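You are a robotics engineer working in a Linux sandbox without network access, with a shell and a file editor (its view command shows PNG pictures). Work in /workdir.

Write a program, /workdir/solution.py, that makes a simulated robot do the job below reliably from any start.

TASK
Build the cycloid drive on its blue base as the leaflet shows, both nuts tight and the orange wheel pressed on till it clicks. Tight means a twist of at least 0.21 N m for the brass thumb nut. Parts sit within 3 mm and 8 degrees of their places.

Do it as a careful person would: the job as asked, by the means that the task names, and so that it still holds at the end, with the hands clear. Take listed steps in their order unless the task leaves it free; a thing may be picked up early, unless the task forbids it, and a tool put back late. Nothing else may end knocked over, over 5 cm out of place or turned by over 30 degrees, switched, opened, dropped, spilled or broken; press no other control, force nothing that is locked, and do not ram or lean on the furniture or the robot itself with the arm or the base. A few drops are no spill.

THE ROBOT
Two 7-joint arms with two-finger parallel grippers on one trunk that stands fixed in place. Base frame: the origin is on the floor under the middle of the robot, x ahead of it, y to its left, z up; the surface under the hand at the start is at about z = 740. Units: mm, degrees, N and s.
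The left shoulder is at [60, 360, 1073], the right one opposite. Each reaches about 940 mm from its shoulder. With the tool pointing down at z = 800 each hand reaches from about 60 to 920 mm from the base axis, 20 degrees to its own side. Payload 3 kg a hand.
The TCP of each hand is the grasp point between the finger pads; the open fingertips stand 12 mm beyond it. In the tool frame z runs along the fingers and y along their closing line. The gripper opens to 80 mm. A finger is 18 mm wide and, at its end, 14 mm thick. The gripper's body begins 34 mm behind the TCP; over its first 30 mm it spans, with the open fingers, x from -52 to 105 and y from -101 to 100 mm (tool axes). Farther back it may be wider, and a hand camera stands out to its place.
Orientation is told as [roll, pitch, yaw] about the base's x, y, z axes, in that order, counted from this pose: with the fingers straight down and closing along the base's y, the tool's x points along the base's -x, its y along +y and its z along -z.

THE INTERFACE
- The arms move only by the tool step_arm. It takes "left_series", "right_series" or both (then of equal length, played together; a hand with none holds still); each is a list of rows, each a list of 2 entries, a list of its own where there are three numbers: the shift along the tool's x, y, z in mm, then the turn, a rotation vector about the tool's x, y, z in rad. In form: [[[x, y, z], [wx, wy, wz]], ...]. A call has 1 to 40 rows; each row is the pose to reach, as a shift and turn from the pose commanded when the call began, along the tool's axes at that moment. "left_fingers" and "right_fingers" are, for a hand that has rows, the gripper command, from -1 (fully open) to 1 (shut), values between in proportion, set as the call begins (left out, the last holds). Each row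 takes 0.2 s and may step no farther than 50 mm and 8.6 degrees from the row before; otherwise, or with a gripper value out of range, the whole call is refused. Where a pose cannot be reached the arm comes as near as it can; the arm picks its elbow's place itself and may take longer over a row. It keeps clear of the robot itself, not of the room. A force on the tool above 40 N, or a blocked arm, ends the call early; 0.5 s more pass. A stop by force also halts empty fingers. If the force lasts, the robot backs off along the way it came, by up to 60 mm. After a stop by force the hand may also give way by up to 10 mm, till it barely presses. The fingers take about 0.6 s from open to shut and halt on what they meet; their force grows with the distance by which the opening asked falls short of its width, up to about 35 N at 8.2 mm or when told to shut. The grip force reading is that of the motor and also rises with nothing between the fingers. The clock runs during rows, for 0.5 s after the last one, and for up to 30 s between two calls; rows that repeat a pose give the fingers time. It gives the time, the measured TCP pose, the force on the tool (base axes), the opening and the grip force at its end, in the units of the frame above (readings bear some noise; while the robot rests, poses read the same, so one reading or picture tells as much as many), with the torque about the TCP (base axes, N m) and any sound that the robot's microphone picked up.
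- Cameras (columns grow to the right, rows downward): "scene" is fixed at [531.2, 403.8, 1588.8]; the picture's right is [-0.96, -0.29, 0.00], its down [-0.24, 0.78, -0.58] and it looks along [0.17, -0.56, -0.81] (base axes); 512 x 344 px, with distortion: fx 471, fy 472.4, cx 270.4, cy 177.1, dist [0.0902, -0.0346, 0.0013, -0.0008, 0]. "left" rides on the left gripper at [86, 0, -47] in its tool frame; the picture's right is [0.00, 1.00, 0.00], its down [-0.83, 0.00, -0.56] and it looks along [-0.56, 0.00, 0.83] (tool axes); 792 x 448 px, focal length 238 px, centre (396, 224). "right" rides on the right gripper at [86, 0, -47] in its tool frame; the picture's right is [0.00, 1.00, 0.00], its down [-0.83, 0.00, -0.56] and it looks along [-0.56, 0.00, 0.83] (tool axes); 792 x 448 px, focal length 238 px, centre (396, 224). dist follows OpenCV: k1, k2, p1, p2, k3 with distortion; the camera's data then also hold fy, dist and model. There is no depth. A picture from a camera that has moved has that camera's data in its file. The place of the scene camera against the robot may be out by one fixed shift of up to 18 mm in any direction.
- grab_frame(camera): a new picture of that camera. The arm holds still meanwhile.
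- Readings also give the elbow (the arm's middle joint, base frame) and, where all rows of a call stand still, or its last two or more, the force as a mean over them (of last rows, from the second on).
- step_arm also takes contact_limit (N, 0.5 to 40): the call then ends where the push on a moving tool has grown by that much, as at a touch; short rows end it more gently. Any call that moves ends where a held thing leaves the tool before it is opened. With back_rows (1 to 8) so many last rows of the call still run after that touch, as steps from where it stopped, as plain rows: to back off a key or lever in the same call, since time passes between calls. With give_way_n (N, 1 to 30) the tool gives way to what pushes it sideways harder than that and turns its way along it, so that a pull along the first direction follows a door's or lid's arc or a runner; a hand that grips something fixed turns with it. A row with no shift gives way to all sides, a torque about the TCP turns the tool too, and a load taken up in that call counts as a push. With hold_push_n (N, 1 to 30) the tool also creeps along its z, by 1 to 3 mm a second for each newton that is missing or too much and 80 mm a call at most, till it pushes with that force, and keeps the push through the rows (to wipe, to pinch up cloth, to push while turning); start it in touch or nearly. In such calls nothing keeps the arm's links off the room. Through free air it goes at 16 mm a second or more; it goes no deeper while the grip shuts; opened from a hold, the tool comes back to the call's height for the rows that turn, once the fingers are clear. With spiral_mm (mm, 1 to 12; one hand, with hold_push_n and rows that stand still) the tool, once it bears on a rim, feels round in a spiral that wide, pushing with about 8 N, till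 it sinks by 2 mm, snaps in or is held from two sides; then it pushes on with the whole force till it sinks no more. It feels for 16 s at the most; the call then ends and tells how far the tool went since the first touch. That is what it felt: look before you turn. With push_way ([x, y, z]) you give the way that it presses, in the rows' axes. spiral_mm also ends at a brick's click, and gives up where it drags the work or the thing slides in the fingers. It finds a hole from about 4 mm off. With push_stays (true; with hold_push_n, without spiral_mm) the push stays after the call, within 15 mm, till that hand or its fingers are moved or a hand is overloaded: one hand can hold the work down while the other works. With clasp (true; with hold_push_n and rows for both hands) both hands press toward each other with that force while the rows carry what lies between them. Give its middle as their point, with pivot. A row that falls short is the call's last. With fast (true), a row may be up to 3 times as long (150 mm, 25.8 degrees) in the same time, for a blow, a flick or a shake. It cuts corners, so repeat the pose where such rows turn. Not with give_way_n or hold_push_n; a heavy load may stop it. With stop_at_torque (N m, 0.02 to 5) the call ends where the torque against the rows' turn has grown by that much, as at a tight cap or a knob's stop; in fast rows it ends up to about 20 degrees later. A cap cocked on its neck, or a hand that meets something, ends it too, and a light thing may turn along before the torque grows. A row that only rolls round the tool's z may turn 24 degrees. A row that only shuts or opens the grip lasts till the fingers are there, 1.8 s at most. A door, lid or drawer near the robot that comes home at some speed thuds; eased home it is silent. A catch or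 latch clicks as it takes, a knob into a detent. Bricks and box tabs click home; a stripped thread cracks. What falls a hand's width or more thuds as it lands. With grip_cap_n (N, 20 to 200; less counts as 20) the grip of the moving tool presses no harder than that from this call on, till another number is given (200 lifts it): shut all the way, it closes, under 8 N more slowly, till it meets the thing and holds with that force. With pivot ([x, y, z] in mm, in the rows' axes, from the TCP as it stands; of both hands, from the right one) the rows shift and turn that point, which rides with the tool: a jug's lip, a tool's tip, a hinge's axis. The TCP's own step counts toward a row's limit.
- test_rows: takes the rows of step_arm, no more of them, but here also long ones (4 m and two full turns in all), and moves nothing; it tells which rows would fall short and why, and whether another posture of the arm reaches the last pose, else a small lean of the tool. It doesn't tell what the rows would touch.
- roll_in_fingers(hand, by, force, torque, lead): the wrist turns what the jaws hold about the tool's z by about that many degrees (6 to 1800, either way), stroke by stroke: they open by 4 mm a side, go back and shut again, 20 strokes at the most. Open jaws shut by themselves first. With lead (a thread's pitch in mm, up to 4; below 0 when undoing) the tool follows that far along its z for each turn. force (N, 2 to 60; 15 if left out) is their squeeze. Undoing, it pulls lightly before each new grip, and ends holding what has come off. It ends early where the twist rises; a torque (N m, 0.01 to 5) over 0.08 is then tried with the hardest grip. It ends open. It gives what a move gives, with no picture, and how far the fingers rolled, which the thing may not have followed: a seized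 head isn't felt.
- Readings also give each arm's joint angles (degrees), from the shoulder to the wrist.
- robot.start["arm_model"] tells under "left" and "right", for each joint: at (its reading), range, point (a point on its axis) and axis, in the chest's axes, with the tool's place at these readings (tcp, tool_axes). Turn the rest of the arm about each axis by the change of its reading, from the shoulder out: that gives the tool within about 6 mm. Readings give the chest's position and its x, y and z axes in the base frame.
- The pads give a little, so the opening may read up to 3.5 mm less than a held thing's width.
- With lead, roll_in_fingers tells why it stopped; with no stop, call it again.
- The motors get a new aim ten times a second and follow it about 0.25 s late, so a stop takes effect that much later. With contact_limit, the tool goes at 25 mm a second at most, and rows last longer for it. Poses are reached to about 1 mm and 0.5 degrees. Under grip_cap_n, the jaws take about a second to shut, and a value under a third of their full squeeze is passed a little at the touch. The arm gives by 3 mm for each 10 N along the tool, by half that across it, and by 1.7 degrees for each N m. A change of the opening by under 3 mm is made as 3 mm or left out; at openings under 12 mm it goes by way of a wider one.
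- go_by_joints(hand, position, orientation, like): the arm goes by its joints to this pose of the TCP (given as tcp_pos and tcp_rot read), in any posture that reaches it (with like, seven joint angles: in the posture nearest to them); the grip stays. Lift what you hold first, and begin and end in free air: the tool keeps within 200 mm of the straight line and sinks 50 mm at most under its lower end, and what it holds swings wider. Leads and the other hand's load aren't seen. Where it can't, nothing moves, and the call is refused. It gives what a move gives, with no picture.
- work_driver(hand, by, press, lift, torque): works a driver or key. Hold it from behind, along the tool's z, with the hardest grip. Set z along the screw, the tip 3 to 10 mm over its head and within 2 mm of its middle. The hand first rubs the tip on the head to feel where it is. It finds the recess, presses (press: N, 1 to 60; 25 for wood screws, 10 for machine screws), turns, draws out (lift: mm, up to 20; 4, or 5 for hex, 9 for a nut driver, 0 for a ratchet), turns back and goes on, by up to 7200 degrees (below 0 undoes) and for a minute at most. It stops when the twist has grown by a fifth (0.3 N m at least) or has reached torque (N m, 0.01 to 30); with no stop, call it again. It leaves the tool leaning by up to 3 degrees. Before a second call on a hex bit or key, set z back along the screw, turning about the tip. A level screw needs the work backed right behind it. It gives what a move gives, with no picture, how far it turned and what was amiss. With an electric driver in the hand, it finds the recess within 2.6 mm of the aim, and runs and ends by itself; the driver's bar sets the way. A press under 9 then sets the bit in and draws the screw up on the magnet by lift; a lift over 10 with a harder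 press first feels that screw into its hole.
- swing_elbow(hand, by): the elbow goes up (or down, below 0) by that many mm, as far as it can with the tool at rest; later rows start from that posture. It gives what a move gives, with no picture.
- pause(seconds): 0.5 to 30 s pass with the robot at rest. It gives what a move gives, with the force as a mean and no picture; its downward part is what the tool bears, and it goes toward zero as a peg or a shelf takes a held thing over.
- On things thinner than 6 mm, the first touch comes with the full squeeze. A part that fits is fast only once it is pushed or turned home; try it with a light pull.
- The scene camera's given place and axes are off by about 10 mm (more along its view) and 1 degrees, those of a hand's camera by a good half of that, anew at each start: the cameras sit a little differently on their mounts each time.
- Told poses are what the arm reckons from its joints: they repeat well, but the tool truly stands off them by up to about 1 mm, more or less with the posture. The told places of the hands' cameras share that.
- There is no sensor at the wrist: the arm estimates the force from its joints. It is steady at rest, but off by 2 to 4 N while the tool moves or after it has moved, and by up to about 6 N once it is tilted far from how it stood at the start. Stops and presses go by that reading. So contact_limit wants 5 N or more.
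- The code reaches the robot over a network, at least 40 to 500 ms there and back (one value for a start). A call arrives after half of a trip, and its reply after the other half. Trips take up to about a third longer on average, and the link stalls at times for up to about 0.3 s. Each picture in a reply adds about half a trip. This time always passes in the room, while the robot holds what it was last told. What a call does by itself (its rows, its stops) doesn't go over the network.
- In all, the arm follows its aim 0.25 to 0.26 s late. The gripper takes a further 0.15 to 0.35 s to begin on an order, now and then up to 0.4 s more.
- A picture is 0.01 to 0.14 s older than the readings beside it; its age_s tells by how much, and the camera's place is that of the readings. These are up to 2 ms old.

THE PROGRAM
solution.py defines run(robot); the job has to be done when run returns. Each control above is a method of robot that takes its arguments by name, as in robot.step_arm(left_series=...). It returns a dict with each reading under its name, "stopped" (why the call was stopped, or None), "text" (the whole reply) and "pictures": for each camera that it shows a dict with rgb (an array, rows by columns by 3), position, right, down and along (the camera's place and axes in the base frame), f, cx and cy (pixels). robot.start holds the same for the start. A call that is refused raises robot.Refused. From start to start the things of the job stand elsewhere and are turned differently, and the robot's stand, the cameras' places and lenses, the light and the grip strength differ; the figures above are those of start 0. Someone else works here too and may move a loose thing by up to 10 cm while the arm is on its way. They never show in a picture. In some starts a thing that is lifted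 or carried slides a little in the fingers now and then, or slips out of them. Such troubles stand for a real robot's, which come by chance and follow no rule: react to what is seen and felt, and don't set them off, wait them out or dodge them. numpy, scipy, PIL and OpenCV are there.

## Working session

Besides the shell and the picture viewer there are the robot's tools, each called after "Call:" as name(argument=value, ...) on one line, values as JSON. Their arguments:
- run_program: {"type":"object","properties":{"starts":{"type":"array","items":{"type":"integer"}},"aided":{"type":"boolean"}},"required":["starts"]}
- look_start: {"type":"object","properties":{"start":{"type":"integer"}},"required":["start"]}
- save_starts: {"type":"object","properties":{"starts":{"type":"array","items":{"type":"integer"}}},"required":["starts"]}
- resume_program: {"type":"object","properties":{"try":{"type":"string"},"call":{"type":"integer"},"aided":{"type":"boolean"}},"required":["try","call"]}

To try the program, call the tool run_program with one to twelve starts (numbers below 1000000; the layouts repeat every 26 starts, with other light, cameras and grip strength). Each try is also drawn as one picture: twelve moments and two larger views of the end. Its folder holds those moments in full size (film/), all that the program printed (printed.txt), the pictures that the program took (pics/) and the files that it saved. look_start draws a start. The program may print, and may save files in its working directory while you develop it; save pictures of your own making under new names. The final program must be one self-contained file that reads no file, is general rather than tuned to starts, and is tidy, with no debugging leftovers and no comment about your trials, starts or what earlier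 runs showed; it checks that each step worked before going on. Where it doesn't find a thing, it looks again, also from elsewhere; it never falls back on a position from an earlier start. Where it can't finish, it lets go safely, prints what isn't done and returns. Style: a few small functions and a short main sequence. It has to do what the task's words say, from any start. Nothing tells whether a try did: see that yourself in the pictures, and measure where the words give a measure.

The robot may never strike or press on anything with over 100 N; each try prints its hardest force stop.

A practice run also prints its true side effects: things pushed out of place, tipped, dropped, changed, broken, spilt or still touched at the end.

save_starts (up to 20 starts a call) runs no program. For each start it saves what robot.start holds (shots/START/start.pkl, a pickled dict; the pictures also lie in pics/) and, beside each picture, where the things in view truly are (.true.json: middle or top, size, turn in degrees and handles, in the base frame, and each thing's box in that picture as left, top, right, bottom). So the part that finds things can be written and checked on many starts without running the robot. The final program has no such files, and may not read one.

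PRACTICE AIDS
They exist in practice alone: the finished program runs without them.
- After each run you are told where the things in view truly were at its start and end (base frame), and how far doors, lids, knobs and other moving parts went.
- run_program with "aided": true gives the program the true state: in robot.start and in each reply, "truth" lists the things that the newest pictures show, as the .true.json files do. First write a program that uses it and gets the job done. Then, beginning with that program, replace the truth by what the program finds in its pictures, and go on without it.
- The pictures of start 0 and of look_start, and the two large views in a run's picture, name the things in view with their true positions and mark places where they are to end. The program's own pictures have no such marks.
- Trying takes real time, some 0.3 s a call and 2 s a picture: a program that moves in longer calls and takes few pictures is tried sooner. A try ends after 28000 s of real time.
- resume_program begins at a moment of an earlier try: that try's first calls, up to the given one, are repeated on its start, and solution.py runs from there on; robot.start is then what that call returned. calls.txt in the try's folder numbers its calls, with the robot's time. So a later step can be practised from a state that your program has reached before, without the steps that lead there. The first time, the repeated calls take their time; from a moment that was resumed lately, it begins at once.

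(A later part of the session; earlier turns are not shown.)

Call:
run_program(starts=[0,1,3,4,5,6,8,10,12,17,23,24], aided=true)

```text
start 0: the program ran to its end; ended at 35 s after 23 calls; force stops 0; side effects: none; picture: runs/007_start0/film.png
truly, at the start (base frame, mm): ring roller middle [845.0, 115.0, 755.0], turned -90.0 degrees; ring roller middle [845.0, 63.0, 755.0], turned -90.0 degrees; ring roller middle [845.0, 11.0, 755.0], turned -90.0 degrees; ring roller middle [793.0, 115.0, 755.0], turned -90.0 degrees; ring roller middle [793.0, 63.0, 755.0], turned -90.0 degrees; ring roller middle [793.0, 11.0, 755.0], turned -90.0 degrees; bridge spacer middle [735.0, 115.0, 759.0], turned -90.0 degrees; bridge spacer middle [735.0, 63.0, 759.0], turned -90.0 degrees; eccentric cam middle [735.0, 11.0, 755.0], turned -90.0 degrees; cam bearing middle [635.0, 110.0, 754.0], turned 180.0 degrees; lobed disc middle [841.0, -285.0, 755.0], turned -63.0 degrees; output hub middle [734.0, -258.0, 771.0], turned 2.0 degrees; bearing bridge middle [640.0, -125.0, 760.0], turned -90.0 degrees; top bearing middle [600.0, -241.0, 751.0], turned 93.0 degrees; brass thumb nut middle [630.0, 50.0, 753.0], turned 180.0 degrees; brass thumb nut middle [670.0, 0.0, 753.0], turned 180.0 degrees
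truly, at the end (base frame, mm): ring roller middle [845.0, 115.0, 755.0], turned -90.0 degrees; ring roller middle [845.0, 63.0, 755.0], turned -90.0 degrees; ring roller middle [845.0, 11.0, 755.0], turned -90.0 degrees; ring roller middle [793.0, 115.0, 755.0], turned -90.0 degrees; ring roller middle [793.0, 63.0, 755.0], turned -90.0 degrees; ring roller middle [793.0, 11.0, 755.0], turned -90.0 degrees; bridge spacer middle [735.0, 115.0, 759.0], turned -90.0 degrees; bridge spacer middle [735.0, 63.0, 759.0], turned -90.0 degrees; eccentric cam middle [735.0, 11.0, 755.0], turned -90.0 degrees; lobed disc middle [841.0, -285.0, 755.0], turned -63.0 degrees; output hub middle [734.0, -258.0, 771.0], turned 2.0 degrees; bearing bridge middle [640.0, -125.0, 760.0], turned -90.0 degrees; top bearing middle [600.0, -241.0, 751.0], turned 93.0 degrees; brass thumb nut middle [670.0, 0.0, 753.0], turned 180.0 degrees; output wheel middle [635.0, -382.0, 753.0], turned 89.0 degrees; drive kit tray middle [735.0, -125.0, 749.0], turned -90.0 degrees
left go [ 450.  430. 1050.] err [0.1 0.8 0.4] [-0.3 -0.1 -0.1] F [1.7, -3.0, -0.7] open 80.0 0.1 None [-3.7, -25.3, -6.4, 147.7, -2.9, 57.5, -8.0]
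right go [ 680. -295.  895.] err [0.2 0.5 0. ] [ 0.   0.2 -0.1] F [0.2, -0.2, 0.2] open 80.0 0.0 None [6.4, 25.7, -0.4, 110.5, 0.4, 44.0, 5.8]
right go [ 770. -125.  900.] err [-0.3 -0.6 -0.3] [-0.2  0.2 -0.1] F [0.2, -0.2, 0.5] open 80.0 0.2 None [17.2, 46.9, 1.6, 73.4, -1.6, 60.0, 19.2]
right go [680.  25. 895.] err [-0.1  0.   0.5] [ 0.  -0.6  0.1] F [0.5, -0.6, 0.3] open 80.0 0.1 None [29.3, 43.0, 3.4, 81.0, -3.2, 55.6, 33.5]
right go [640.  75. 815.] err [-1.3  1.   0.6] [ 0.1 -0.1  0.1] F [0.7, 1.0, 0.8] open 80.0 0.1 None [34.0, 49.7, 3.8, 81.9, -3.8, 48.4, 38.9]
right go [640.  75. 900.] err [ 0.7 -1.3 -0.6] [ 0.1  0.2 -0. ] F [0.7, -0.7, -0.5] open 80.0 0.1 None [33.5, 42.0, 4.3, 82.0, -3.2, 56.2, 38.4]
right go [ 520. -430. 1000.] err [-0.5  0.5  0.2] [0.3 0.2 0.1] F [1.2, 0.5, -1.3] open 80.0 0.1 None [3.9, -8.8, -12.5, 139.7, -2.1, 49.2, -7.2]
left go [680.  25. 920.] err [ 0.4  0.1 -2.7] [ 0.4  0.1 -0.1] F [1.4, -2.0, -0.1] open 80.0 0.0 None [19.6, 37.3, 10.9, 88.0, -8.2, 55.7, 12.9]
left go [ 560.  100. 1000.] err [-0.8 -0.6  0. ] [ 0.1 -0.2  0.3] F [0.8, -0.2, -0.5] open 80.0 0.0 None [-58.2, 24.5, 78.6, 131.9, 53.4, 37.2, -116.6]
right go [ 560. -100.  960.] err [ 0.9  0.6 -1.8] [-0.3  0.1 -0.2] F [1.4, -0.6, -1.7] open 80.0 0.1 None [21.1, 11.0, 6.6, 122.2, -2.0, 47.1, 29.1]
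right go [ 560. -100.  960.] err [ 0.6 -0.5  0.4] [-0.2 -0.2  0.1] F [0.4, 1.1, 0.7] open 80.0 0.2 None [12.9, 10.8, 14.8, 122.6, -4.2, 47.0, -59.7]
right go [ 560. -100.  960.] err [0.5 0.  0.5] [0.2 0.  0.1] F [1.1, -0.3, 1.0] open 80.0 0.0 None [4.4, 11.4, 23.6, 122.6, -5.9, 47.0, -148.5]
right go [ 560. -100.  960.] err [-0.2  0.1 -0.2] [ 0.2  0.1 -0.2] F [0.8, 0.0, -0.5] open 80.0 0.0 None [16.1, 10.7, 11.6, 122.6, -2.6, 46.9, -15.6]
right go [ 560. -100.  960.] err [-0.6  0.5 -0.3] [-0.3 -0.  -0. ] F [1.1, -0.1, -1.1] open 80.0 0.0 None [27.3, 10.5, 0.4, 122.5, -0.5, 47.2, 118.0]

start 1: the program ran to its end; ended at 18 s after 13 calls; force stops 0; side effects: none; picture: runs/007_start1/film.png
truly, at the start (base frame, mm): ring roller middle [845.0, 165.0, 755.0], turned -90.0 degrees; ring roller middle [845.0, 113.0, 755.0], turned -90.0 degrees; ring roller middle [845.0, 61.0, 755.0], turned -90.0 degrees; ring roller middle [793.0, 165.0, 755.0], turned -90.0 degrees; ring roller middle [793.0, 113.0, 755.0], turned -90.0 degrees; ring roller middle [793.0, 61.0, 755.0], turned -90.0 degrees; bridge spacer middle [735.0, 165.0, 759.0], turned -90.0 degrees; bridge spacer middle [735.0, 113.0, 759.0], turned -90.0 degrees; eccentric cam middle [735.0, 61.0, 755.0], turned -90.0 degrees; cam bearing middle [635.0, 160.0, 754.0], turned 180.0 degrees; lobed disc middle [841.0, -237.0, 755.0], turned -30.0 degrees; output hub middle [717.0, -275.0, 771.0], turned -90.0 degrees; bearing bridge middle [640.0, -75.0, 760.0], turned -90.0 degrees; top bearing middle [694.0, -187.0, 751.0], turned 109.0 degrees; brass thumb nut middle [630.0, 100.0, 753.0], turned 180.0 degrees; brass thumb nut middle [670.0, 50.0, 753.0], turned 180.0 degrees
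truly, at the end (base frame, mm): ring roller middle [845.0, 165.0, 755.0], turned -90.0 degrees; ring roller middle [845.0, 113.0, 755.0], turned -90.0 degrees; ring roller middle [845.0, 61.0, 755.0], turned -90.0 degrees; ring roller middle [793.0, 165.0, 755.0], turned -90.0 degrees; ring roller middle [793.0, 113.0, 755.0], turned -90.0 degrees; ring roller middle [793.0, 61.0, 755.0], turned -90.0 degrees; bridge spacer middle [735.0, 165.0, 759.0], turned -90.0 degrees; bridge spacer middle [735.0, 113.0, 759.0], turned -90.0 degrees; eccentric cam middle [735.0, 61.0, 755.0], turned -90.0 degrees; cam bearing middle [635.0, 160.0, 754.0], turned 180.0 degrees; lobed disc middle [841.0, -237.0, 755.0], turned -30.0 degrees; output hub middle [717.0, -275.0, 771.0], turned -90.0 degrees; bearing bridge middle [640.0, -75.0, 760.0], turned -90.0 degrees; top bearing middle [694.0, -187.0, 751.0], turned 109.0 degrees; brass thumb nut middle [630.0, 100.0, 753.0], turned 180.0 degrees; brass thumb nut middle [670.0, 50.0, 753.0], turned 180.0 degrees
left go [ 450.  430. 1050.] err [-0.8  0.9  0.8] [-0.3 -0.2  0.1] F [-0.6, -2.2, 1.7] open 80.0 0.0 None [-5.6, -25.5, -4.6, 147.8, -2.0, 57.5, -8.6]
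right go [ 680. -245.  895.] err [-0.1  0.   0.1] [ 0.1  0.2 -0. ] F [0.1, -0.1, 0.0] open 80.0 0.0 None [11.0, 26.7, -0.6, 108.9, 0.5, 44.6, 10.2]
right go [770. -75. 900.] err [-0.6  0.3 -0.1] [-0.1  0.1 -0.1] F [-0.5, -1.3, 0.4] open 80.0 0.2 None [21.1, 51.1, 1.3, 65.8, -1.2, 63.2, 22.6]
right go [680.  75. 895.] err [-0.1 -0.3 -0.6] [-0.1 -0.1 -0.2] F [1.6, -1.1, -3.2] open 80.0 0.0 None [33.2, 49.4, 2.8, 69.7, -2.6, 61.0, 36.5]
right go [640. 125. 815.] err [0.2 0.5 0.9] [ 0.  -0.2  0.4] F [-1.3, -0.3, -0.2] open 80.0 0.1 None [37.8, 56.3, 3.1, 69.6, -3.3, 54.1, 41.1]
right go [640. 125. 900.] err [ 0.2 -0.6 -1.3] [ 0.2  0.1 -0.2] F [2.2, 0.1, -1.8] open 80.0 0.1 None [37.5, 48.7, 3.4, 70.3, -2.8, 61.0, 41.3]
right go [ 520. -430. 1000.] err [ 1.2 -0.3  1.3] [ 0.1 -0.3  0.1] F [0.3, 0.8, -0.9] open 80.0 0.0 None [5.5, -9.0, -14.1, 139.8, -2.7, 48.7, -6.8]
left go [680.  75. 920.] err [-1.5 -1.1 -4. ] [ 0.2  0.3 -0.2] F [1.0, -1.2, 0.3] open 80.0 0.0 None [15.3, 33.4, 11.2, 94.8, -7.8, 53.0, 9.2]

start 3: the program ran to its end; ended at 24 s after 13 calls; force stops 0; side effects: none; picture: runs/007_start3/film.png
truly, at the start (base frame, mm): ring roller middle [845.0, 65.0, 755.0], turned -90.0 degrees; ring roller middle [845.0, 13.0, 755.0], turned -90.0 degrees; ring roller middle [845.0, -39.0, 755.0], turned -90.0 degrees; ring roller middle [793.0, 65.0, 755.0], turned -90.0 degrees; ring roller middle [793.0, 13.0, 755.0], turned -90.0 degrees; ring roller middle [793.0, -39.0, 755.0], turned -90.0 degrees; bridge spacer middle [735.0, 65.0, 759.0], turned -90.0 degrees; bridge spacer middle [735.0, 13.0, 759.0], turned -90.0 degrees; eccentric cam middle [735.0, -39.0, 755.0], turned -90.0 degrees; cam bearing middle [635.0, 60.0,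 754.0], turned 180.0 degrees; lobed disc middle [818.0, -376.0, 755.0], turned -75.0 degrees; output hub middle [717.0, -375.0, 771.0], turned -90.0 degrees; bearing bridge middle [640.0, -175.0, 760.0], turned -90.0 degrees; top bearing middle [761.0, -300.0, 751.0], turned 173.0 degrees; brass thumb nut middle [630.0, 0.0, 753.0], turned 180.0 degrees; brass thumb nut middle [670.0, -50.0, 753.0], turned 180.0 degrees
truly, at the end (base frame, mm): ring roller middle [845.0, 65.0, 755.0], turned -90.0 degrees; ring roller middle [845.0, 13.0, 755.0], turned -90.0 degrees; ring roller middle [845.0, -39.0, 755.0], turned -90.0 degrees; ring roller middle [793.0, 65.0, 755.0], turned -90.0 degrees; ring roller middle [793.0, 13.0, 755.0], turned -90.0 degrees; ring roller middle [793.0, -39.0, 755.0], turned -90.0 degrees; bridge spacer middle [735.0, 65.0, 759.0], turned -90.0 degrees; bridge spacer middle [735.0, 13.0, 759.0], turned -90.0 degrees; eccentric cam middle [735.0, -39.0, 755.0], turned -90.0 degrees; cam bearing middle [635.0, 60.0, 754.0], turned 180.0 degrees; lobed disc middle [818.0, -376.0, 755.0], turned -75.0 degrees; output hub middle [717.0, -375.0, 771.0], turned -90.0 degrees; bearing bridge middle [640.0, -175.0, 760.0], turned -90.0 degrees; top bearing middle [761.0, -300.0, 751.0], turned 173.0 degrees; brass thumb nut middle [630.0, 0.0, 753.0], turned 180.0 degrees; brass thumb nut middle [670.0, -50.0, 753.0], turned 180.0 degrees
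left go [ 450.  430. 1050.] err [-0.4  0.3  0.1] [-0.2 -0.1 -0.1] F [0.7, -1.5, 1.0] open 80.0 0.1 None [-2.1, -25.6, -7.9, 147.9, -3.8, 57.5, -7.3]
right go [ 680. -345.  895.] err [ 0.   0.  -0.4] [0.  0.1 0. ] F [1.7, -2.6, 0.2] open 80.0 0.1 None [1.1, 25.0, 0.3, 111.6, -0.2, 43.4, 1.5]
right go [ 770. -175.  900.] err [0.1 0.  1.1] [-0.2  0.1  0. ] F [0.7, -2.8, 0.4] open 80.0 0.1 None [12.8, 43.8, 2.5, 78.6, -2.2, 57.8, 15.8]
right go [680. -25. 895.] err [ 0.3 -1.3 -0.2] [ 0.3 -0.2  0. ] F [0.6, -1.6, 1.3] open 80.0 0.0 None [24.4, 38.4, 4.7, 89.3, -3.5, 52.1, 30.2]
right go [640.  25. 815.] err [ 0.6  1.  -0.4] [-0.1  0.   0. ] F [1.8, -1.2, 0.7] open 80.0 0.0 None [29.7, 45.1, 4.6, 90.6, -4.8, 44.6, 36.4]
right go [640.  25. 900.] err [-0.4  0.3  0.5] [-0.1  0.1  0. ] F [1.1, -1.7, 0.2] open 80.0 0.0 None [29.3, 36.7, 5.2, 91.2, -4.0, 52.4, 36.0]
right go [ 520. -430. 1000.] err [-1.4 -0.6 -1.6] [ 0.2 -0.1  0.1] F [0.4, -2.4, 1.2] open 80.0 0.2 None [2.1, -8.9, -10.8, 140.2, -1.9, 48.5, -7.4]
left go [680. -25. 920.] err [ 1.   2.2 -2. ] [ 0.4 -0.1  0.2] F [0.5, -1.4, 0.9] open 80.0 0.1 None [23.9, 42.0, 10.5, 79.8, -8.6, 59.1, 16.4]

start 4: the program ran to its end; ended at 19 s after 13 calls; force stops 0; side effects: none; picture: runs/007_start4/film.png
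truly, at the start (base frame, mm): ring roller middle [845.0, 65.0, 755.0], turned -90.0 degrees; ring roller middle [845.0, 13.0, 755.0], turned -90.0 degrees; ring roller middle [845.0, -39.0, 755.0], turned -90.0 degrees; ring roller middle [793.0, 65.0, 755.0], turned -90.0 degrees; ring roller middle [793.0, 13.0, 755.0], turned -90.0 degrees; ring roller middle [793.0, -39.0, 755.0], turned -90.0 degrees; bridge spacer middle [735.0, 65.0, 759.0], turned -90.0 degrees; bridge spacer middle [735.0, 13.0, 759.0], turned -90.0 degrees; eccentric cam middle [735.0, -39.0, 755.0], turned -90.0 degrees; cam bearing middle [635.0, 60.0, 754.0], turned 180.0 degrees; lobed disc middle [835.0, -324.0, 755.0], turned 11.0 degrees; output hub middle [805.0, -424.0, 771.0], turned -23.0 degrees; bearing bridge middle [640.0, -175.0, 760.0], turned -90.0 degrees; top bearing middle [717.0, -290.0, 751.0], turned -98.0 degrees; brass thumb nut middle [630.0, 0.0, 753.0], turned 180.0 degrees; brass thumb nut middle [670.0, -50.0, 753.0], turned 180.0 degrees
truly, at the end (base frame, mm): ring roller middle [845.0, 65.0, 755.0], turned -90.0 degrees; ring roller middle [845.0, 13.0, 755.0], turned -90.0 degrees; ring roller middle [845.0, -39.0, 755.0], turned -90.0 degrees; ring roller middle [793.0, 65.0, 755.0], turned -90.0 degrees; ring roller middle [793.0, 13.0, 755.0], turned -90.0 degrees; ring roller middle [793.0, -39.0, 755.0], turned -90.0 degrees; bridge spacer middle [735.0, 65.0, 759.0], turned -90.0 degrees; bridge spacer middle [735.0, 13.0, 759.0], turned -90.0 degrees; eccentric cam middle [735.0, -39.0, 755.0], turned -90.0 degrees; cam bearing middle [635.0, 60.0, 754.0], turned 180.0 degrees; lobed disc middle [835.0, -324.0, 755.0], turned 11.0 degrees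; output hub middle [805.0, -424.0, 771.0], turned -23.0 degrees; bearing bridge middle [640.0, -175.0, 760.0], turned -90.0 degrees; top bearing middle [717.0, -290.0, 751.0], turned -98.0 degrees; brass thumb nut middle [630.0, 0.0, 753.0], turned 180.0 degrees; brass thumb nut middle [670.0, -50.0, 753.0], turned 180.0 degrees
left go [ 450.  430. 1050.] err [-0.3  0.5  0.2] [-0.2 -0.1 -0.1] F [0.7, -0.2, 1.4] open 79.9 0.0 None [-2.7, -25.6, -7.4, 147.9, -3.6, 57.5, -7.5]
right go [ 680. -345.  895.] err [ 0.1 -0.2  0.2] [0.  0.2 0. ] F [1.5, -0.6, -0.8] open 79.9 0.1 None [-0.8, 25.2, 2.3, 111.3, -1.3, 43.8, 2.2]
right go [ 770. -175.  900.] err [ 0.4  0.9 -0.5] [-0.1  0.1  0. ] F [0.6, -0.9, 1.5] open 79.9 0.0 None [11.6, 43.9, 4.2, 78.7, -3.5, 57.6, 16.5]
right go [680. -25. 895.] err [-0.9 -1.4  0.3] [-0.2 -0.1 -0.1] F [0.1, -1.1, 0.8] open 79.9 0.1 None [23.4, 38.4, 6.1, 89.2, -5.0, 52.7, 31.3]
right go [640.  25. 815.] err [ 0.8  0.8 -0.5] [ 0.3 -0.3  0. ] F [0.2, 0.3, 0.8] open 79.9 0.2 None [28.4, 45.0, 6.1, 91.0, -6.1, 43.9, 37.1]
right go [640.  25. 900.] err [-0.6  0.3  0.4] [0.  0.1 0. ] F [0.3, 0.2, 0.4] open 79.9 0.0 None [27.9, 36.7, 6.9, 91.4, -5.1, 52.3, 36.6]
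right go [ 520. -430. 1000.] err [2.4 0.1 0.4] [0.  0.1 0. ] F [0.0, 0.0, -0.2] open 79.9 0.0 None [0.3, -8.3, -8.8, 139.3, -1.7, 49.1, -7.3]
left go [680. -25. 920.] err [ 0.4  0.7 -1.7] [ 0.3 -0.   0.2] F [1.0, 0.7, 3.0] open 79.9 0.1 None [23.7, 42.2, 11.0, 79.5, -8.8, 59.3, 16.6]

start 5: the program ran to its end; ended at 17 s after 13 calls; force stops 0; side effects: none; picture: runs/007_start5/film.png
truly, at the start (base frame, mm): ring roller middle [845.0, 65.0, 755.0], turned -90.0 degrees; ring roller middle [845.0, 13.0, 755.0], turned -90.0 degrees; ring roller middle [845.0, -39.0, 755.0], turned -90.0 degrees; ring roller middle [793.0, 65.0, 755.0], turned -90.0 degrees; ring roller middle [793.0, 13.0, 755.0], turned -90.0 degrees; ring roller middle [793.0, -39.0, 755.0], turned -90.0 degrees; bridge spacer middle [735.0, 65.0, 759.0], turned -90.0 degrees; bridge spacer middle [735.0, 13.0, 759.0], turned -90.0 degrees; eccentric cam middle [735.0, -39.0, 755.0], turned -90.0 degrees; cam bearing middle [635.0, 60.0, 754.0], turned 180.0 degrees; lobed disc middle [818.0, -376.0, 755.0], turned -75.0 degrees; output hub middle [717.0, -375.0, 771.0], turned -90.0 degrees; bearing bridge middle [640.0, -175.0, 760.0], turned -90.0 degrees; top bearing middle [625.0, -315.0, 751.0], turned 123.0 degrees; brass thumb nut middle [630.0, 0.0, 753.0], turned 180.0 degrees; brass thumb nut middle [670.0, -50.0, 753.0], turned 180.0 degrees
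truly, at the end (base frame, mm): ring roller middle [845.0, 65.0, 755.0], turned -90.0 degrees; ring roller middle [845.0, 13.0, 755.0], turned -90.0 degrees; ring roller middle [845.0, -39.0, 755.0], turned -90.0 degrees; ring roller middle [793.0, 65.0, 755.0], turned -90.0 degrees; ring roller middle [793.0, 13.0, 755.0], turned -90.0 degrees; ring roller middle [793.0, -39.0, 755.0], turned -90.0 degrees; bridge spacer middle [735.0, 65.0, 759.0], turned -90.0 degrees; bridge spacer middle [735.0, 13.0, 759.0], turned -90.0 degrees; eccentric cam middle [735.0, -39.0, 755.0], turned -90.0 degrees; cam bearing middle [635.0, 60.0, 754.0], turned 180.0 degrees; lobed disc middle [818.0, -376.0, 755.0], turned -75.0 degrees; output hub middle [717.0, -375.0, 771.0], turned -90.0 degrees; bearing bridge middle [640.0, -175.0, 760.0], turned -90.0 degrees; top bearing middle [625.0, -315.0, 751.0], turned 123.0 degrees; brass thumb nut middle [630.0, 0.0, 753.0], turned 180.0 degrees; brass thumb nut middle [670.0, -50.0, 753.0], turned 180.0 degrees
left go [ 450.  430. 1050.] err [-0.4  0.8  0.7] [-0.2 -0.1 -0.1] F [0.7, -0.3, 0.4] open 79.9 0.0 None [-2.2, -25.5, -7.9, 147.7, -3.7, 57.6, -7.3]
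right go [ 680. -345.  895.] err [0.  0.8 0.1] [ 0.1  0.1 -0. ] F [2.0, -0.8, 1.6] open 79.9 0.1 None [0.4, 25.1, 1.1, 111.4, -0.6, 43.7, 1.9]
right go [ 770. -175.  900.] err [ 0.  -1.  -0.1] [-0.1  0.1 -0.1] F [1.3, -1.3, 0.8] open 79.9 0.1 None [12.2, 43.8, 3.1, 78.8, -2.7, 57.6, 16.1]
right go [680. -25. 895.] err [ 0.  -0.4  0.1] [-0.1 -0.1 -0.2] F [1.5, -1.2, 0.1] open 79.9 0.0 None [24.2, 38.5, 5.1, 88.9, -4.2, 52.7, 31.0]
right go [640.  25. 815.] err [-0.3  0.4 -0.2] [ 0.  -0.2  0.3] F [2.8, -1.6, 0.5] open 79.9 0.1 None [29.1, 44.9, 5.3, 91.0, -5.4, 44.1, 36.5]
right go [640.  25. 900.] err [ 0.5 -0.2 -0.1] [ 0.2 -0.2  0.3] F [0.4, -0.8, 0.4] open 79.9 0.1 None [28.6, 36.5, 6.0, 91.6, -4.5, 51.8, 35.8]
right go [ 520. -430. 1000.] err [-2.7  0.6  0.7] [0.1 0.2 0.1] F [0.3, -0.9, -0.9] open 79.9 0.1 None [1.3, -9.2, -9.9, 140.2, -1.9, 49.1, -7.3]
left go [680. -25. 920.] err [ 1.6  1.3 -1.8] [0.2 0.2 0.1] F [-1.9, -0.3, 0.4] open 79.9 0.1 None [23.7, 42.3, 10.7, 79.2, -8.4, 59.4, 16.2]

start 6: the program ran to its end; ended at 16 s after 13 calls; force stops 0; side effects: none; picture: runs/007_start6/film.png
truly, at the start (base frame, mm): ring roller middle [845.0, 65.0, 755.0], turned -90.0 degrees; ring roller middle [845.0, 13.0, 755.0], turned -90.0 degrees; ring roller middle [845.0, -39.0, 755.0], turned -90.0 degrees; ring roller middle [793.0, 65.0, 755.0], turned -90.0 degrees; ring roller middle [793.0, 13.0, 755.0], turned -90.0 degrees; ring roller middle [793.0, -39.0, 755.0], turned -90.0 degrees; bridge spacer middle [735.0, 65.0, 759.0], turned -90.0 degrees; bridge spacer middle [735.0, 13.0, 759.0], turned -90.0 degrees; eccentric cam middle [735.0, -39.0, 755.0], turned -90.0 degrees; cam bearing middle [635.0, 60.0, 754.0],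 turned 180.0 degrees; lobed disc middle [743.0, -318.0, 755.0], turned 91.0 degrees; output hub middle [708.0, -424.0, 771.0], turned 90.0 degrees; bearing bridge middle [640.0, -175.0, 760.0], turned -90.0 degrees; top bearing middle [646.0, -334.0, 751.0], turned 97.0 degrees; brass thumb nut middle [630.0, 0.0, 753.0], turned 180.0 degrees; brass thumb nut middle [670.0, -50.0, 753.0], turned 180.0 degrees
truly, at the end (base frame, mm): ring roller middle [845.0, 65.0, 755.0], turned -90.0 degrees; ring roller middle [845.0, 13.0, 755.0], turned -90.0 degrees; ring roller middle [845.0, -39.0, 755.0], turned -90.0 degrees; ring roller middle [793.0, 65.0, 755.0], turned -90.0 degrees; ring roller middle [793.0, 13.0, 755.0], turned -90.0 degrees; ring roller middle [793.0, -39.0, 755.0], turned -90.0 degrees; bridge spacer middle [735.0, 65.0, 759.0], turned -90.0 degrees; bridge spacer middle [735.0, 13.0, 759.0], turned -90.0 degrees; eccentric cam middle [735.0, -39.0, 755.0], turned -90.0 degrees; cam bearing middle [635.0, 60.0, 754.0], turned 180.0 degrees; lobed disc middle [743.0, -318.0, 755.0], turned 91.0 degrees; output hub middle [708.0, -424.0, 771.0], turned 90.0 degrees; bearing bridge middle [640.0, -175.0, 760.0], turned -90.0 degrees; top bearing middle [646.0, -334.0, 751.0], turned 97.0 degrees; brass thumb nut middle [630.0, 0.0, 753.0], turned 180.0 degrees; brass thumb nut middle [670.0, -50.0, 753.0], turned 180.0 degrees
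left go [ 450.  430. 1050.] err [-0.8 -0.3 -0.2] [-0.1 -0.1 -0.1] F [0.1, -0.5, 2.1] open 80.0 0.2 None [0.2, -25.8, -10.0, 147.9, -4.9, 57.5, -6.3]
right go [ 680. -345.  895.] err [-0.5 -0.1  0.3] [ 0.   0.2 -0.1] F [-1.7, 0.5, 0.1] open 80.0 0.0 None [2.4, 25.0, -1.1, 111.5, 0.7, 43.6, 0.9]
right go [ 770. -175.  900.] err [ 0.4  0.4 -0.1] [-0.2  0.1 -0.1] F [-0.1, 0.4, 1.1] open 80.0 0.2 None [13.7, 43.9, 1.4, 78.5, -1.3, 57.7, 15.4]
right go [680. -25. 895.] err [-0.5 -0.2 -0.6] [ 0.1 -0.6  0.2] F [-0.6, 1.0, 0.0] open 80.0 0.0 None [25.6, 38.2, 3.4, 89.6, -3.0, 51.7, 29.9]
right go [640.  25. 815.] err [-1.1  0.2  1. ] [0.2 0.3 0.1] F [-0.9, 1.4, 2.0] open 80.0 0.1 None [30.2, 44.7, 4.0, 91.0, -3.5, 44.6, 35.4]
right go [640.  25. 900.] err [0.1 0.1 0.7] [-0.1 -0.2  0.1] F [0.1, 1.0, 1.5] open 80.0 0.0 None [30.1, 36.6, 4.2, 91.3, -3.4, 52.2, 35.5]
right go [ 520. -430. 1000.] err [-1.5  0.2  0. ] [-0.1  0.3 -0.2] F [0.8, 0.5, -0.3] open 80.0 0.1 None [3.3, -8.9, -11.8, 139.9, -2.5, 49.1, -6.5]
left go [680. -25. 920.] err [ 1.3  0.7 -1.5] [-0.   0.2  0.4] F [1.1, 1.4, -0.3] open 80.0 0.0 None [25.1, 42.1, 8.8, 79.4, -6.7, 59.3, 15.6]

start 8: the program ran to its end; ended at 17 s after 13 calls; force stops 0; side effects: none; picture: runs/007_start8/film.png
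truly, at the start (base frame, mm): ring roller middle [845.0, -35.0, 755.0], turned -90.0 degrees; ring roller middle [845.0, -87.0, 755.0], turned -90.0 degrees; ring roller middle [845.0, -139.0, 755.0], turned -90.0 degrees; ring roller middle [793.0, -35.0, 755.0], turned -90.0 degrees; ring roller middle [793.0, -87.0, 755.0], turned -90.0 degrees; ring roller middle [793.0, -139.0, 755.0], turned -90.0 degrees; bridge spacer middle [735.0, -35.0, 759.0], turned -90.0 degrees; bridge spacer middle [735.0, -87.0, 759.0], turned -90.0 degrees; eccentric cam middle [735.0, -139.0, 755.0], turned -90.0 degrees; cam bearing middle [635.0, -40.0, 754.0], turned 180.0 degrees; lobed disc middle [850.0, -462.0, 755.0], turned 130.0 degrees; output hub middle [717.0, -475.0, 771.0], turned -90.0 degrees; bearing bridge middle [640.0, -275.0, 760.0], turned -90.0 degrees; top bearing middle [717.0, -397.0, 751.0], turned -117.0 degrees; brass thumb nut middle [630.0, -100.0, 753.0], turned 180.0 degrees; brass thumb nut middle [670.0, -150.0, 753.0], turned 180.0 degrees
truly, at the end (base frame, mm): ring roller middle [845.0, -35.0, 755.0], turned -90.0 degrees; ring roller middle [845.0, -87.0, 755.0], turned -90.0 degrees; ring roller middle [845.0, -139.0, 755.0], turned -90.0 degrees; ring roller middle [793.0, -35.0, 755.0], turned -90.0 degrees; ring roller middle [793.0, -87.0, 755.0], turned -90.0 degrees; ring roller middle [793.0, -139.0, 755.0], turned -90.0 degrees; bridge spacer middle [735.0, -35.0, 759.0], turned -90.0 degrees; bridge spacer middle [735.0, -87.0, 759.0], turned -90.0 degrees; eccentric cam middle [735.0, -139.0, 755.0], turned -90.0 degrees; cam bearing middle [635.0, -40.0, 754.0], turned 180.0 degrees; lobed disc middle [850.0, -462.0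, 755.0], turned 130.0 degrees; output hub middle [717.0, -475.0, 771.0], turned -90.0 degrees; bearing bridge middle [640.0, -275.0, 760.0], turned -90.0 degrees; top bearing middle [717.0, -397.0, 751.0], turned -117.0 degrees; brass thumb nut middle [630.0, -100.0, 753.0], turned 180.0 degrees; brass thumb nut middle [670.0, -150.0, 753.0], turned 180.0 degrees
left go [ 450.  430. 1050.] err [-0.6  0.2 -0.3] [-0.2 -0.2 -0.1] F [1.3, -0.7, -0.2] open 80.0 0.1 None [-1.6, -25.7, -8.4, 148.0, -4.0, 57.4, -7.1]
right go [ 680. -445.  895.] err [0.2 0.6 0.1] [0.  0.2 0. ] F [-0.2, 1.0, -0.9] open 80.0 0.1 None [-7.2, 26.0, -0.6, 110.0, 0.4, 44.2, -8.0]
right go [ 770. -275.  900.] err [-0.1  0.2  0.4] [-0.2  0.1 -0.1] F [-2.5, 0.4, -1.7] open 80.0 0.1 None [5.4, 40.0, 1.9, 85.3, -1.7, 54.8, 8.0]
right go [ 680. -125.  895.] err [-0.3 -1.4 -0.2] [-0.2 -0.3  0.2] F [-0.5, 1.3, -1.9] open 80.0 0.1 None [16.9, 31.3, 4.3, 101.3, -3.4, 47.2, 22.7]
right go [640. -75. 815.] err [-0.4  2.1  1.3] [ 0.4 -0.1  0.1] F [-2.4, 0.2, -2.7] open 80.0 0.0 None [21.7, 37.4, 4.8, 104.8, -4.3, 37.9, 28.8]
right go [640. -75. 900.] err [ 0.  -0.6 -0.6] [ 0.1 -0.  -0.4] F [-0.7, 0.3, -0.6] open 80.0 0.2 None [21.2, 28.6, 5.4, 105.1, -3.4, 46.4, 28.6]
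right go [ 520. -430. 1000.] err [2.3 0.3 0.8] [-0.1 -0.   0.2] F [0.7, -2.0, -1.4] open 80.0 0.1 None [-0.3, -8.4, -8.2, 139.4, -1.8, 49.0, -7.4]
left go [ 680. -125.  920.] err [ 2.   1.5 -1.7] [ 0.4 -0.   0.2] F [-0.4, 0.7, -0.9] open 80.0 0.1 None [32.1, 58.0, 11.5, 51.5, -10.6, 71.5, 21.8]

start 10: the program ran to its end; ended at 21 s after 13 calls; force stops 0; side effects: none; picture: runs/007_start10/film.png
truly, at the start (base frame, mm): ring roller middle [845.0, 115.0, 755.0], turned -90.0 degrees; ring roller middle [845.0, 63.0, 755.0], turned -90.0 degrees; ring roller middle [845.0, 11.0, 755.0], turned -90.0 degrees; ring roller middle [793.0, 115.0, 755.0], turned -90.0 degrees; ring roller middle [793.0, 63.0, 755.0], turned -90.0 degrees; ring roller middle [793.0, 11.0, 755.0], turned -90.0 degrees; bridge spacer middle [735.0, 115.0, 759.0], turned -90.0 degrees; bridge spacer middle [735.0, 63.0, 759.0], turned -90.0 degrees; eccentric cam middle [735.0, 11.0, 755.0], turned -90.0 degrees; cam bearing middle [635.0, 110.0, 754.0], turned 180.0 degrees; lobed disc middle [818.0, -326.0, 755.0], turned -75.0 degrees; output hub middle [717.0, -325.0, 771.0], turned -90.0 degrees; bearing bridge middle [640.0, -125.0, 760.0], turned -90.0 degrees; top bearing middle [698.0, -229.0, 751.0], turned -39.0 degrees; brass thumb nut middle [630.0, 50.0, 753.0], turned 180.0 degrees; brass thumb nut middle [670.0, 0.0, 753.0], turned 180.0 degrees
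truly, at the end (base frame, mm): ring roller middle [845.0, 115.0, 755.0], turned -90.0 degrees; ring roller middle [845.0, 63.0, 755.0], turned -90.0 degrees; ring roller middle [845.0, 11.0, 755.0], turned -90.0 degrees; ring roller middle [793.0, 115.0, 755.0], turned -90.0 degrees; ring roller middle [793.0, 63.0, 755.0], turned -90.0 degrees; ring roller middle [793.0, 11.0, 755.0], turned -90.0 degrees; bridge spacer middle [735.0, 115.0, 759.0], turned -90.0 degrees; bridge spacer middle [735.0, 63.0, 759.0], turned -90.0 degrees; eccentric cam middle [735.0, 11.0, 755.0], turned -90.0 degrees; cam bearing middle [635.0, 110.0, 754.0], turned 180.0 degrees; lobed disc middle [818.0, -326.0, 755.0], turned -75.0 degrees; output hub middle [717.0, -325.0, 771.0], turned -90.0 degrees; bearing bridge middle [640.0, -125.0, 760.0], turned -90.0 degrees; top bearing middle [698.0, -229.0, 751.0], turned -39.0 degrees; brass thumb nut middle [630.0, 50.0, 753.0], turned 180.0 degrees; brass thumb nut middle [670.0, 0.0, 753.0], turned 180.0 degrees
left go [ 450.  430. 1050.] err [-0.7  0.7 -0.1] [-0.2 -0.1 -0.2] F [-0.8, -1.2, -0.4] open 80.2 0.1 None [-3.2, -25.5, -6.9, 147.9, -3.3, 57.4, -7.8]
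right go [ 680. -295.  895.] err [-0.5  0.4  0.1] [0.  0.1 0. ] F [1.3, -0.8, 0.7] open 80.2 0.2 None [2.2, 25.6, 4.0, 110.8, -2.4, 43.8, 7.6]
right go [ 770. -125.  900.] err [ 0.  -0.7  0.4] [-0.1  0.1 -0.1] F [0.9, -0.1, 0.5] open 80.2 0.0 None [14.6, 46.9, 5.3, 73.4, -4.6, 60.0, 20.6]
right go [680.  25. 895.] err [ 0.7 -0.7 -0.7] [-0.1 -0.2 -0.2] F [1.3, -0.7, 1.4] open 80.2 0.1 None [26.6, 43.5, 6.9, 80.5, -5.9, 56.3, 35.1]
right go [640.  75. 815.] err [0.4 0.5 1.2] [-0.1 -0.1  0.3] F [1.4, -1.1, 0.7] open 80.2 0.1 None [31.5, 50.0, 6.9, 81.5, -7.1, 49.0, 40.4]
right go [640.  75. 900.] err [-0.7 -0.2 -0.8] [ 0.3  0.2 -0.1] F [1.7, -0.2, -0.5] open 80.2 0.0 None [30.9, 42.0, 7.7, 82.4, -5.8, 55.9, 39.9]
right go [ 520. -430. 1000.] err [-0.1  0.  -0.1] [ 0.2 -0.3  0.2] F [1.5, 0.3, -0.1] open 80.2 0.0 None [0.1, -8.9, -8.7, 140.1, -1.4, 48.5, -7.8]
left go [680.  25. 920.] err [ 2.   2.4 -1.6] [0.1 0.1 0.5] F [-2.1, 0.0, -1.5] open 80.2 0.0 None [19.9, 37.2, 10.3, 87.9, -7.7, 55.6, 12.9]

start 12: the program ran to its end; ended at 22 s after 13 calls; force stops 0; side effects: none; picture: runs/007_start12/film.png
truly, at the start (base frame, mm): ring roller middle [845.0, 65.0, 755.0], turned -90.0 degrees; ring roller middle [845.0, 13.0, 755.0], turned -90.0 degrees; ring roller middle [845.0, -39.0, 755.0], turned -90.0 degrees; ring roller middle [793.0, 65.0, 755.0], turned -90.0 degrees; ring roller middle [793.0, 13.0, 755.0], turned -90.0 degrees; ring roller middle [793.0, -39.0, 755.0], turned -90.0 degrees; bridge spacer middle [735.0, 65.0, 759.0], turned -90.0 degrees; bridge spacer middle [735.0, 13.0, 759.0], turned -90.0 degrees; eccentric cam middle [735.0, -39.0, 755.0], turned -90.0 degrees; cam bearing middle [635.0, 60.0, 754.0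], turned 180.0 degrees; lobed disc middle [843.0, -361.0, 755.0], turned -122.0 degrees; output hub middle [709.0, -331.0, 771.0], turned -96.0 degrees; bearing bridge middle [640.0, -175.0, 760.0], turned -90.0 degrees; top bearing middle [699.0, -213.0, 751.0], turned -33.0 degrees; brass thumb nut middle [630.0, 0.0, 753.0], turned 180.0 degrees; brass thumb nut middle [670.0, -50.0, 753.0], turned 180.0 degrees
truly, at the end (base frame, mm): ring roller middle [845.0, 65.0, 755.0], turned -90.0 degrees; ring roller middle [845.0, 13.0, 755.0], turned -90.0 degrees; ring roller middle [845.0, -39.0, 755.0], turned -90.0 degrees; ring roller middle [793.0, 65.0, 755.0], turned -90.0 degrees; ring roller middle [793.0, 13.0, 755.0], turned -90.0 degrees; ring roller middle [793.0, -39.0, 755.0], turned -90.0 degrees; bridge spacer middle [735.0, 65.0, 759.0], turned -90.0 degrees; bridge spacer middle [735.0, 13.0, 759.0], turned -90.0 degrees; eccentric cam middle [735.0, -39.0, 755.0], turned -90.0 degrees; cam bearing middle [635.0, 60.0, 754.0], turned 180.0 degrees; lobed disc middle [843.0, -361.0, 755.0], turned -122.0 degrees; output hub middle [709.0, -331.0, 771.0], turned -96.0 degrees; bearing bridge middle [640.0, -175.0, 760.0], turned -90.0 degrees; top bearing middle [699.0, -213.0, 751.0], turned -33.0 degrees; brass thumb nut middle [630.0, 0.0, 753.0], turned 180.0 degrees; brass thumb nut middle [670.0, -50.0, 753.0], turned 180.0 degrees
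left go [ 450.  430. 1050.] err [-0.6  0.4  0.2] [-0.2  0.  -0.3] F [0.5, -0.3, 1.2] open 79.9 0.0 None [2.1, -25.8, -11.9, 147.7, -5.8, 57.8, -5.9]
right go [ 680. -345.  895.] err [0.  0.2 0.7] [0. 0. 0.] F [0.9, -1.1, -1.6] open 79.9 0.0 None [0.9, 24.9, 0.5, 111.6, -0.3, 43.4, 1.7]
right go [ 770. -175.  900.] err [ 0.1 -0.1 -0.3] [ 0.   0.  -0.1] F [-0.6, -0.4, -0.6] open 79.9 0.1 None [12.5, 43.7, 2.8, 78.9, -2.3, 57.4, 15.8]
right go [680. -25. 895.] err [-0.7  0.  -0.6] [ 0.  -0.1  0. ] F [0.5, -0.5, 1.0] open 79.9 0.1 None [24.5, 38.5, 4.8, 89.1, -3.8, 52.5, 30.6]
right go [640.  25. 815.] err [-0.7 -0.7  0.1] [-0.1  0.   0. ] F [0.5, -1.7, -0.6] open 79.9 0.2 None [29.4, 44.7, 4.8, 91.2, -5.0, 44.3, 36.5]
right go [640.  25. 900.] err [0.7 0.2 0. ] [ 0.   0.  -0.1] F [0.0, -1.0, -0.7] open 79.9 0.0 None [29.0, 36.8, 5.4, 91.2, -4.1, 52.2, 36.0]
right go [ 520. -430. 1000.] err [ 2.1 -0.2 -0.8] [0.1 0.  0.2] F [1.3, -0.9, -0.9] open 79.9 0.1 None [1.7, -8.3, -10.3, 139.5, -1.9, 48.8, -7.5]
left go [680. -25. 920.] err [ 2.6  1.8 -1.6] [0.3 0.1 0.7] F [-0.4, 0.1, 0.6] open 79.9 0.0 None [26.3, 42.2, 7.2, 79.0, -5.7, 59.4, 15.3]

start 17: the program ran to its end; ended at 19 s after 13 calls; force stops 0; side effects: none; picture: runs/007_start17/film.png
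truly, at the start (base frame, mm): ring roller middle [845.0, 65.0, 755.0], turned -90.0 degrees; ring roller middle [845.0, 13.0, 755.0], turned -90.0 degrees; ring roller middle [845.0, -39.0, 755.0], turned -90.0 degrees; ring roller middle [793.0, 65.0, 755.0], turned -90.0 degrees; ring roller middle [793.0, 13.0, 755.0], turned -90.0 degrees; ring roller middle [793.0, -39.0, 755.0], turned -90.0 degrees; bridge spacer middle [735.0, 65.0, 759.0], turned -90.0 degrees; bridge spacer middle [735.0, 13.0, 759.0], turned -90.0 degrees; eccentric cam middle [735.0, -39.0, 755.0], turned -90.0 degrees; cam bearing middle [635.0, 60.0, 754.0], turned 180.0 degrees; lobed disc middle [844.0, -406.0, 755.0], turned 38.0 degrees; output hub middle [718.0, -329.0, 771.0], turned -74.0 degrees; bearing bridge middle [640.0, -175.0, 760.0], turned -90.0 degrees; top bearing middle [798.0, -306.0, 751.0], turned -24.0 degrees; brass thumb nut middle [630.0, 0.0, 753.0], turned 180.0 degrees; brass thumb nut middle [670.0, -50.0, 753.0], turned 180.0 degrees
truly, at the end (base frame, mm): ring roller middle [845.0, 65.0, 755.0], turned -90.0 degrees; ring roller middle [845.0, 13.0, 755.0], turned -90.0 degrees; ring roller middle [845.0, -39.0, 755.0], turned -90.0 degrees; ring roller middle [793.0, 65.0, 755.0], turned -90.0 degrees; ring roller middle [793.0, 13.0, 755.0], turned -90.0 degrees; ring roller middle [793.0, -39.0, 755.0], turned -90.0 degrees; bridge spacer middle [735.0, 65.0, 759.0], turned -90.0 degrees; bridge spacer middle [735.0, 13.0, 759.0], turned -90.0 degrees; eccentric cam middle [735.0, -39.0, 755.0], turned -90.0 degrees; cam bearing middle [635.0, 60.0, 754.0], turned 180.0 degrees; lobed disc middle [844.0, -406.0, 755.0], turned 38.0 degrees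; output hub middle [718.0, -329.0, 771.0], turned -74.0 degrees; bearing bridge middle [640.0, -175.0, 760.0], turned -90.0 degrees; top bearing middle [798.0, -306.0, 751.0], turned -24.0 degrees; brass thumb nut middle [630.0, 0.0, 753.0], turned 180.0 degrees; brass thumb nut middle [670.0, -50.0, 753.0], turned 180.0 degrees
left go [ 450.  430. 1050.] err [-0.2  0.5 -0.2] [-0.2 -0.2 -0.1] F [-1.1, -0.8, -0.2] open 80.1 0.0 None [2.8, -25.9, -12.7, 147.8, -6.3, 57.5, -5.3]
right go [ 680. -345.  895.] err [ 0.2  0.1 -0.2] [ 0.1  0.2 -0. ] F [0.2, -0.1, -0.1] open 80.1 0.0 None [2.4, 25.2, -1.1, 111.3, 0.8, 43.7, 0.8]
right go [ 770. -175.  900.] err [0.2 0.  0.8] [-0.1  0.1 -0.1] F [0.0, -1.8, -0.3] open 80.1 0.0 None [13.7, 43.8, 1.2, 78.6, -1.1, 57.8, 15.3]
right go [680. -25. 895.] err [-0.8 -0.7 -1.3] [-0.1 -0.1 -0.2] F [0.2, -1.0, -0.1] open 80.1 0.0 None [25.8, 38.5, 3.3, 89.1, -2.8, 52.5, 30.2]
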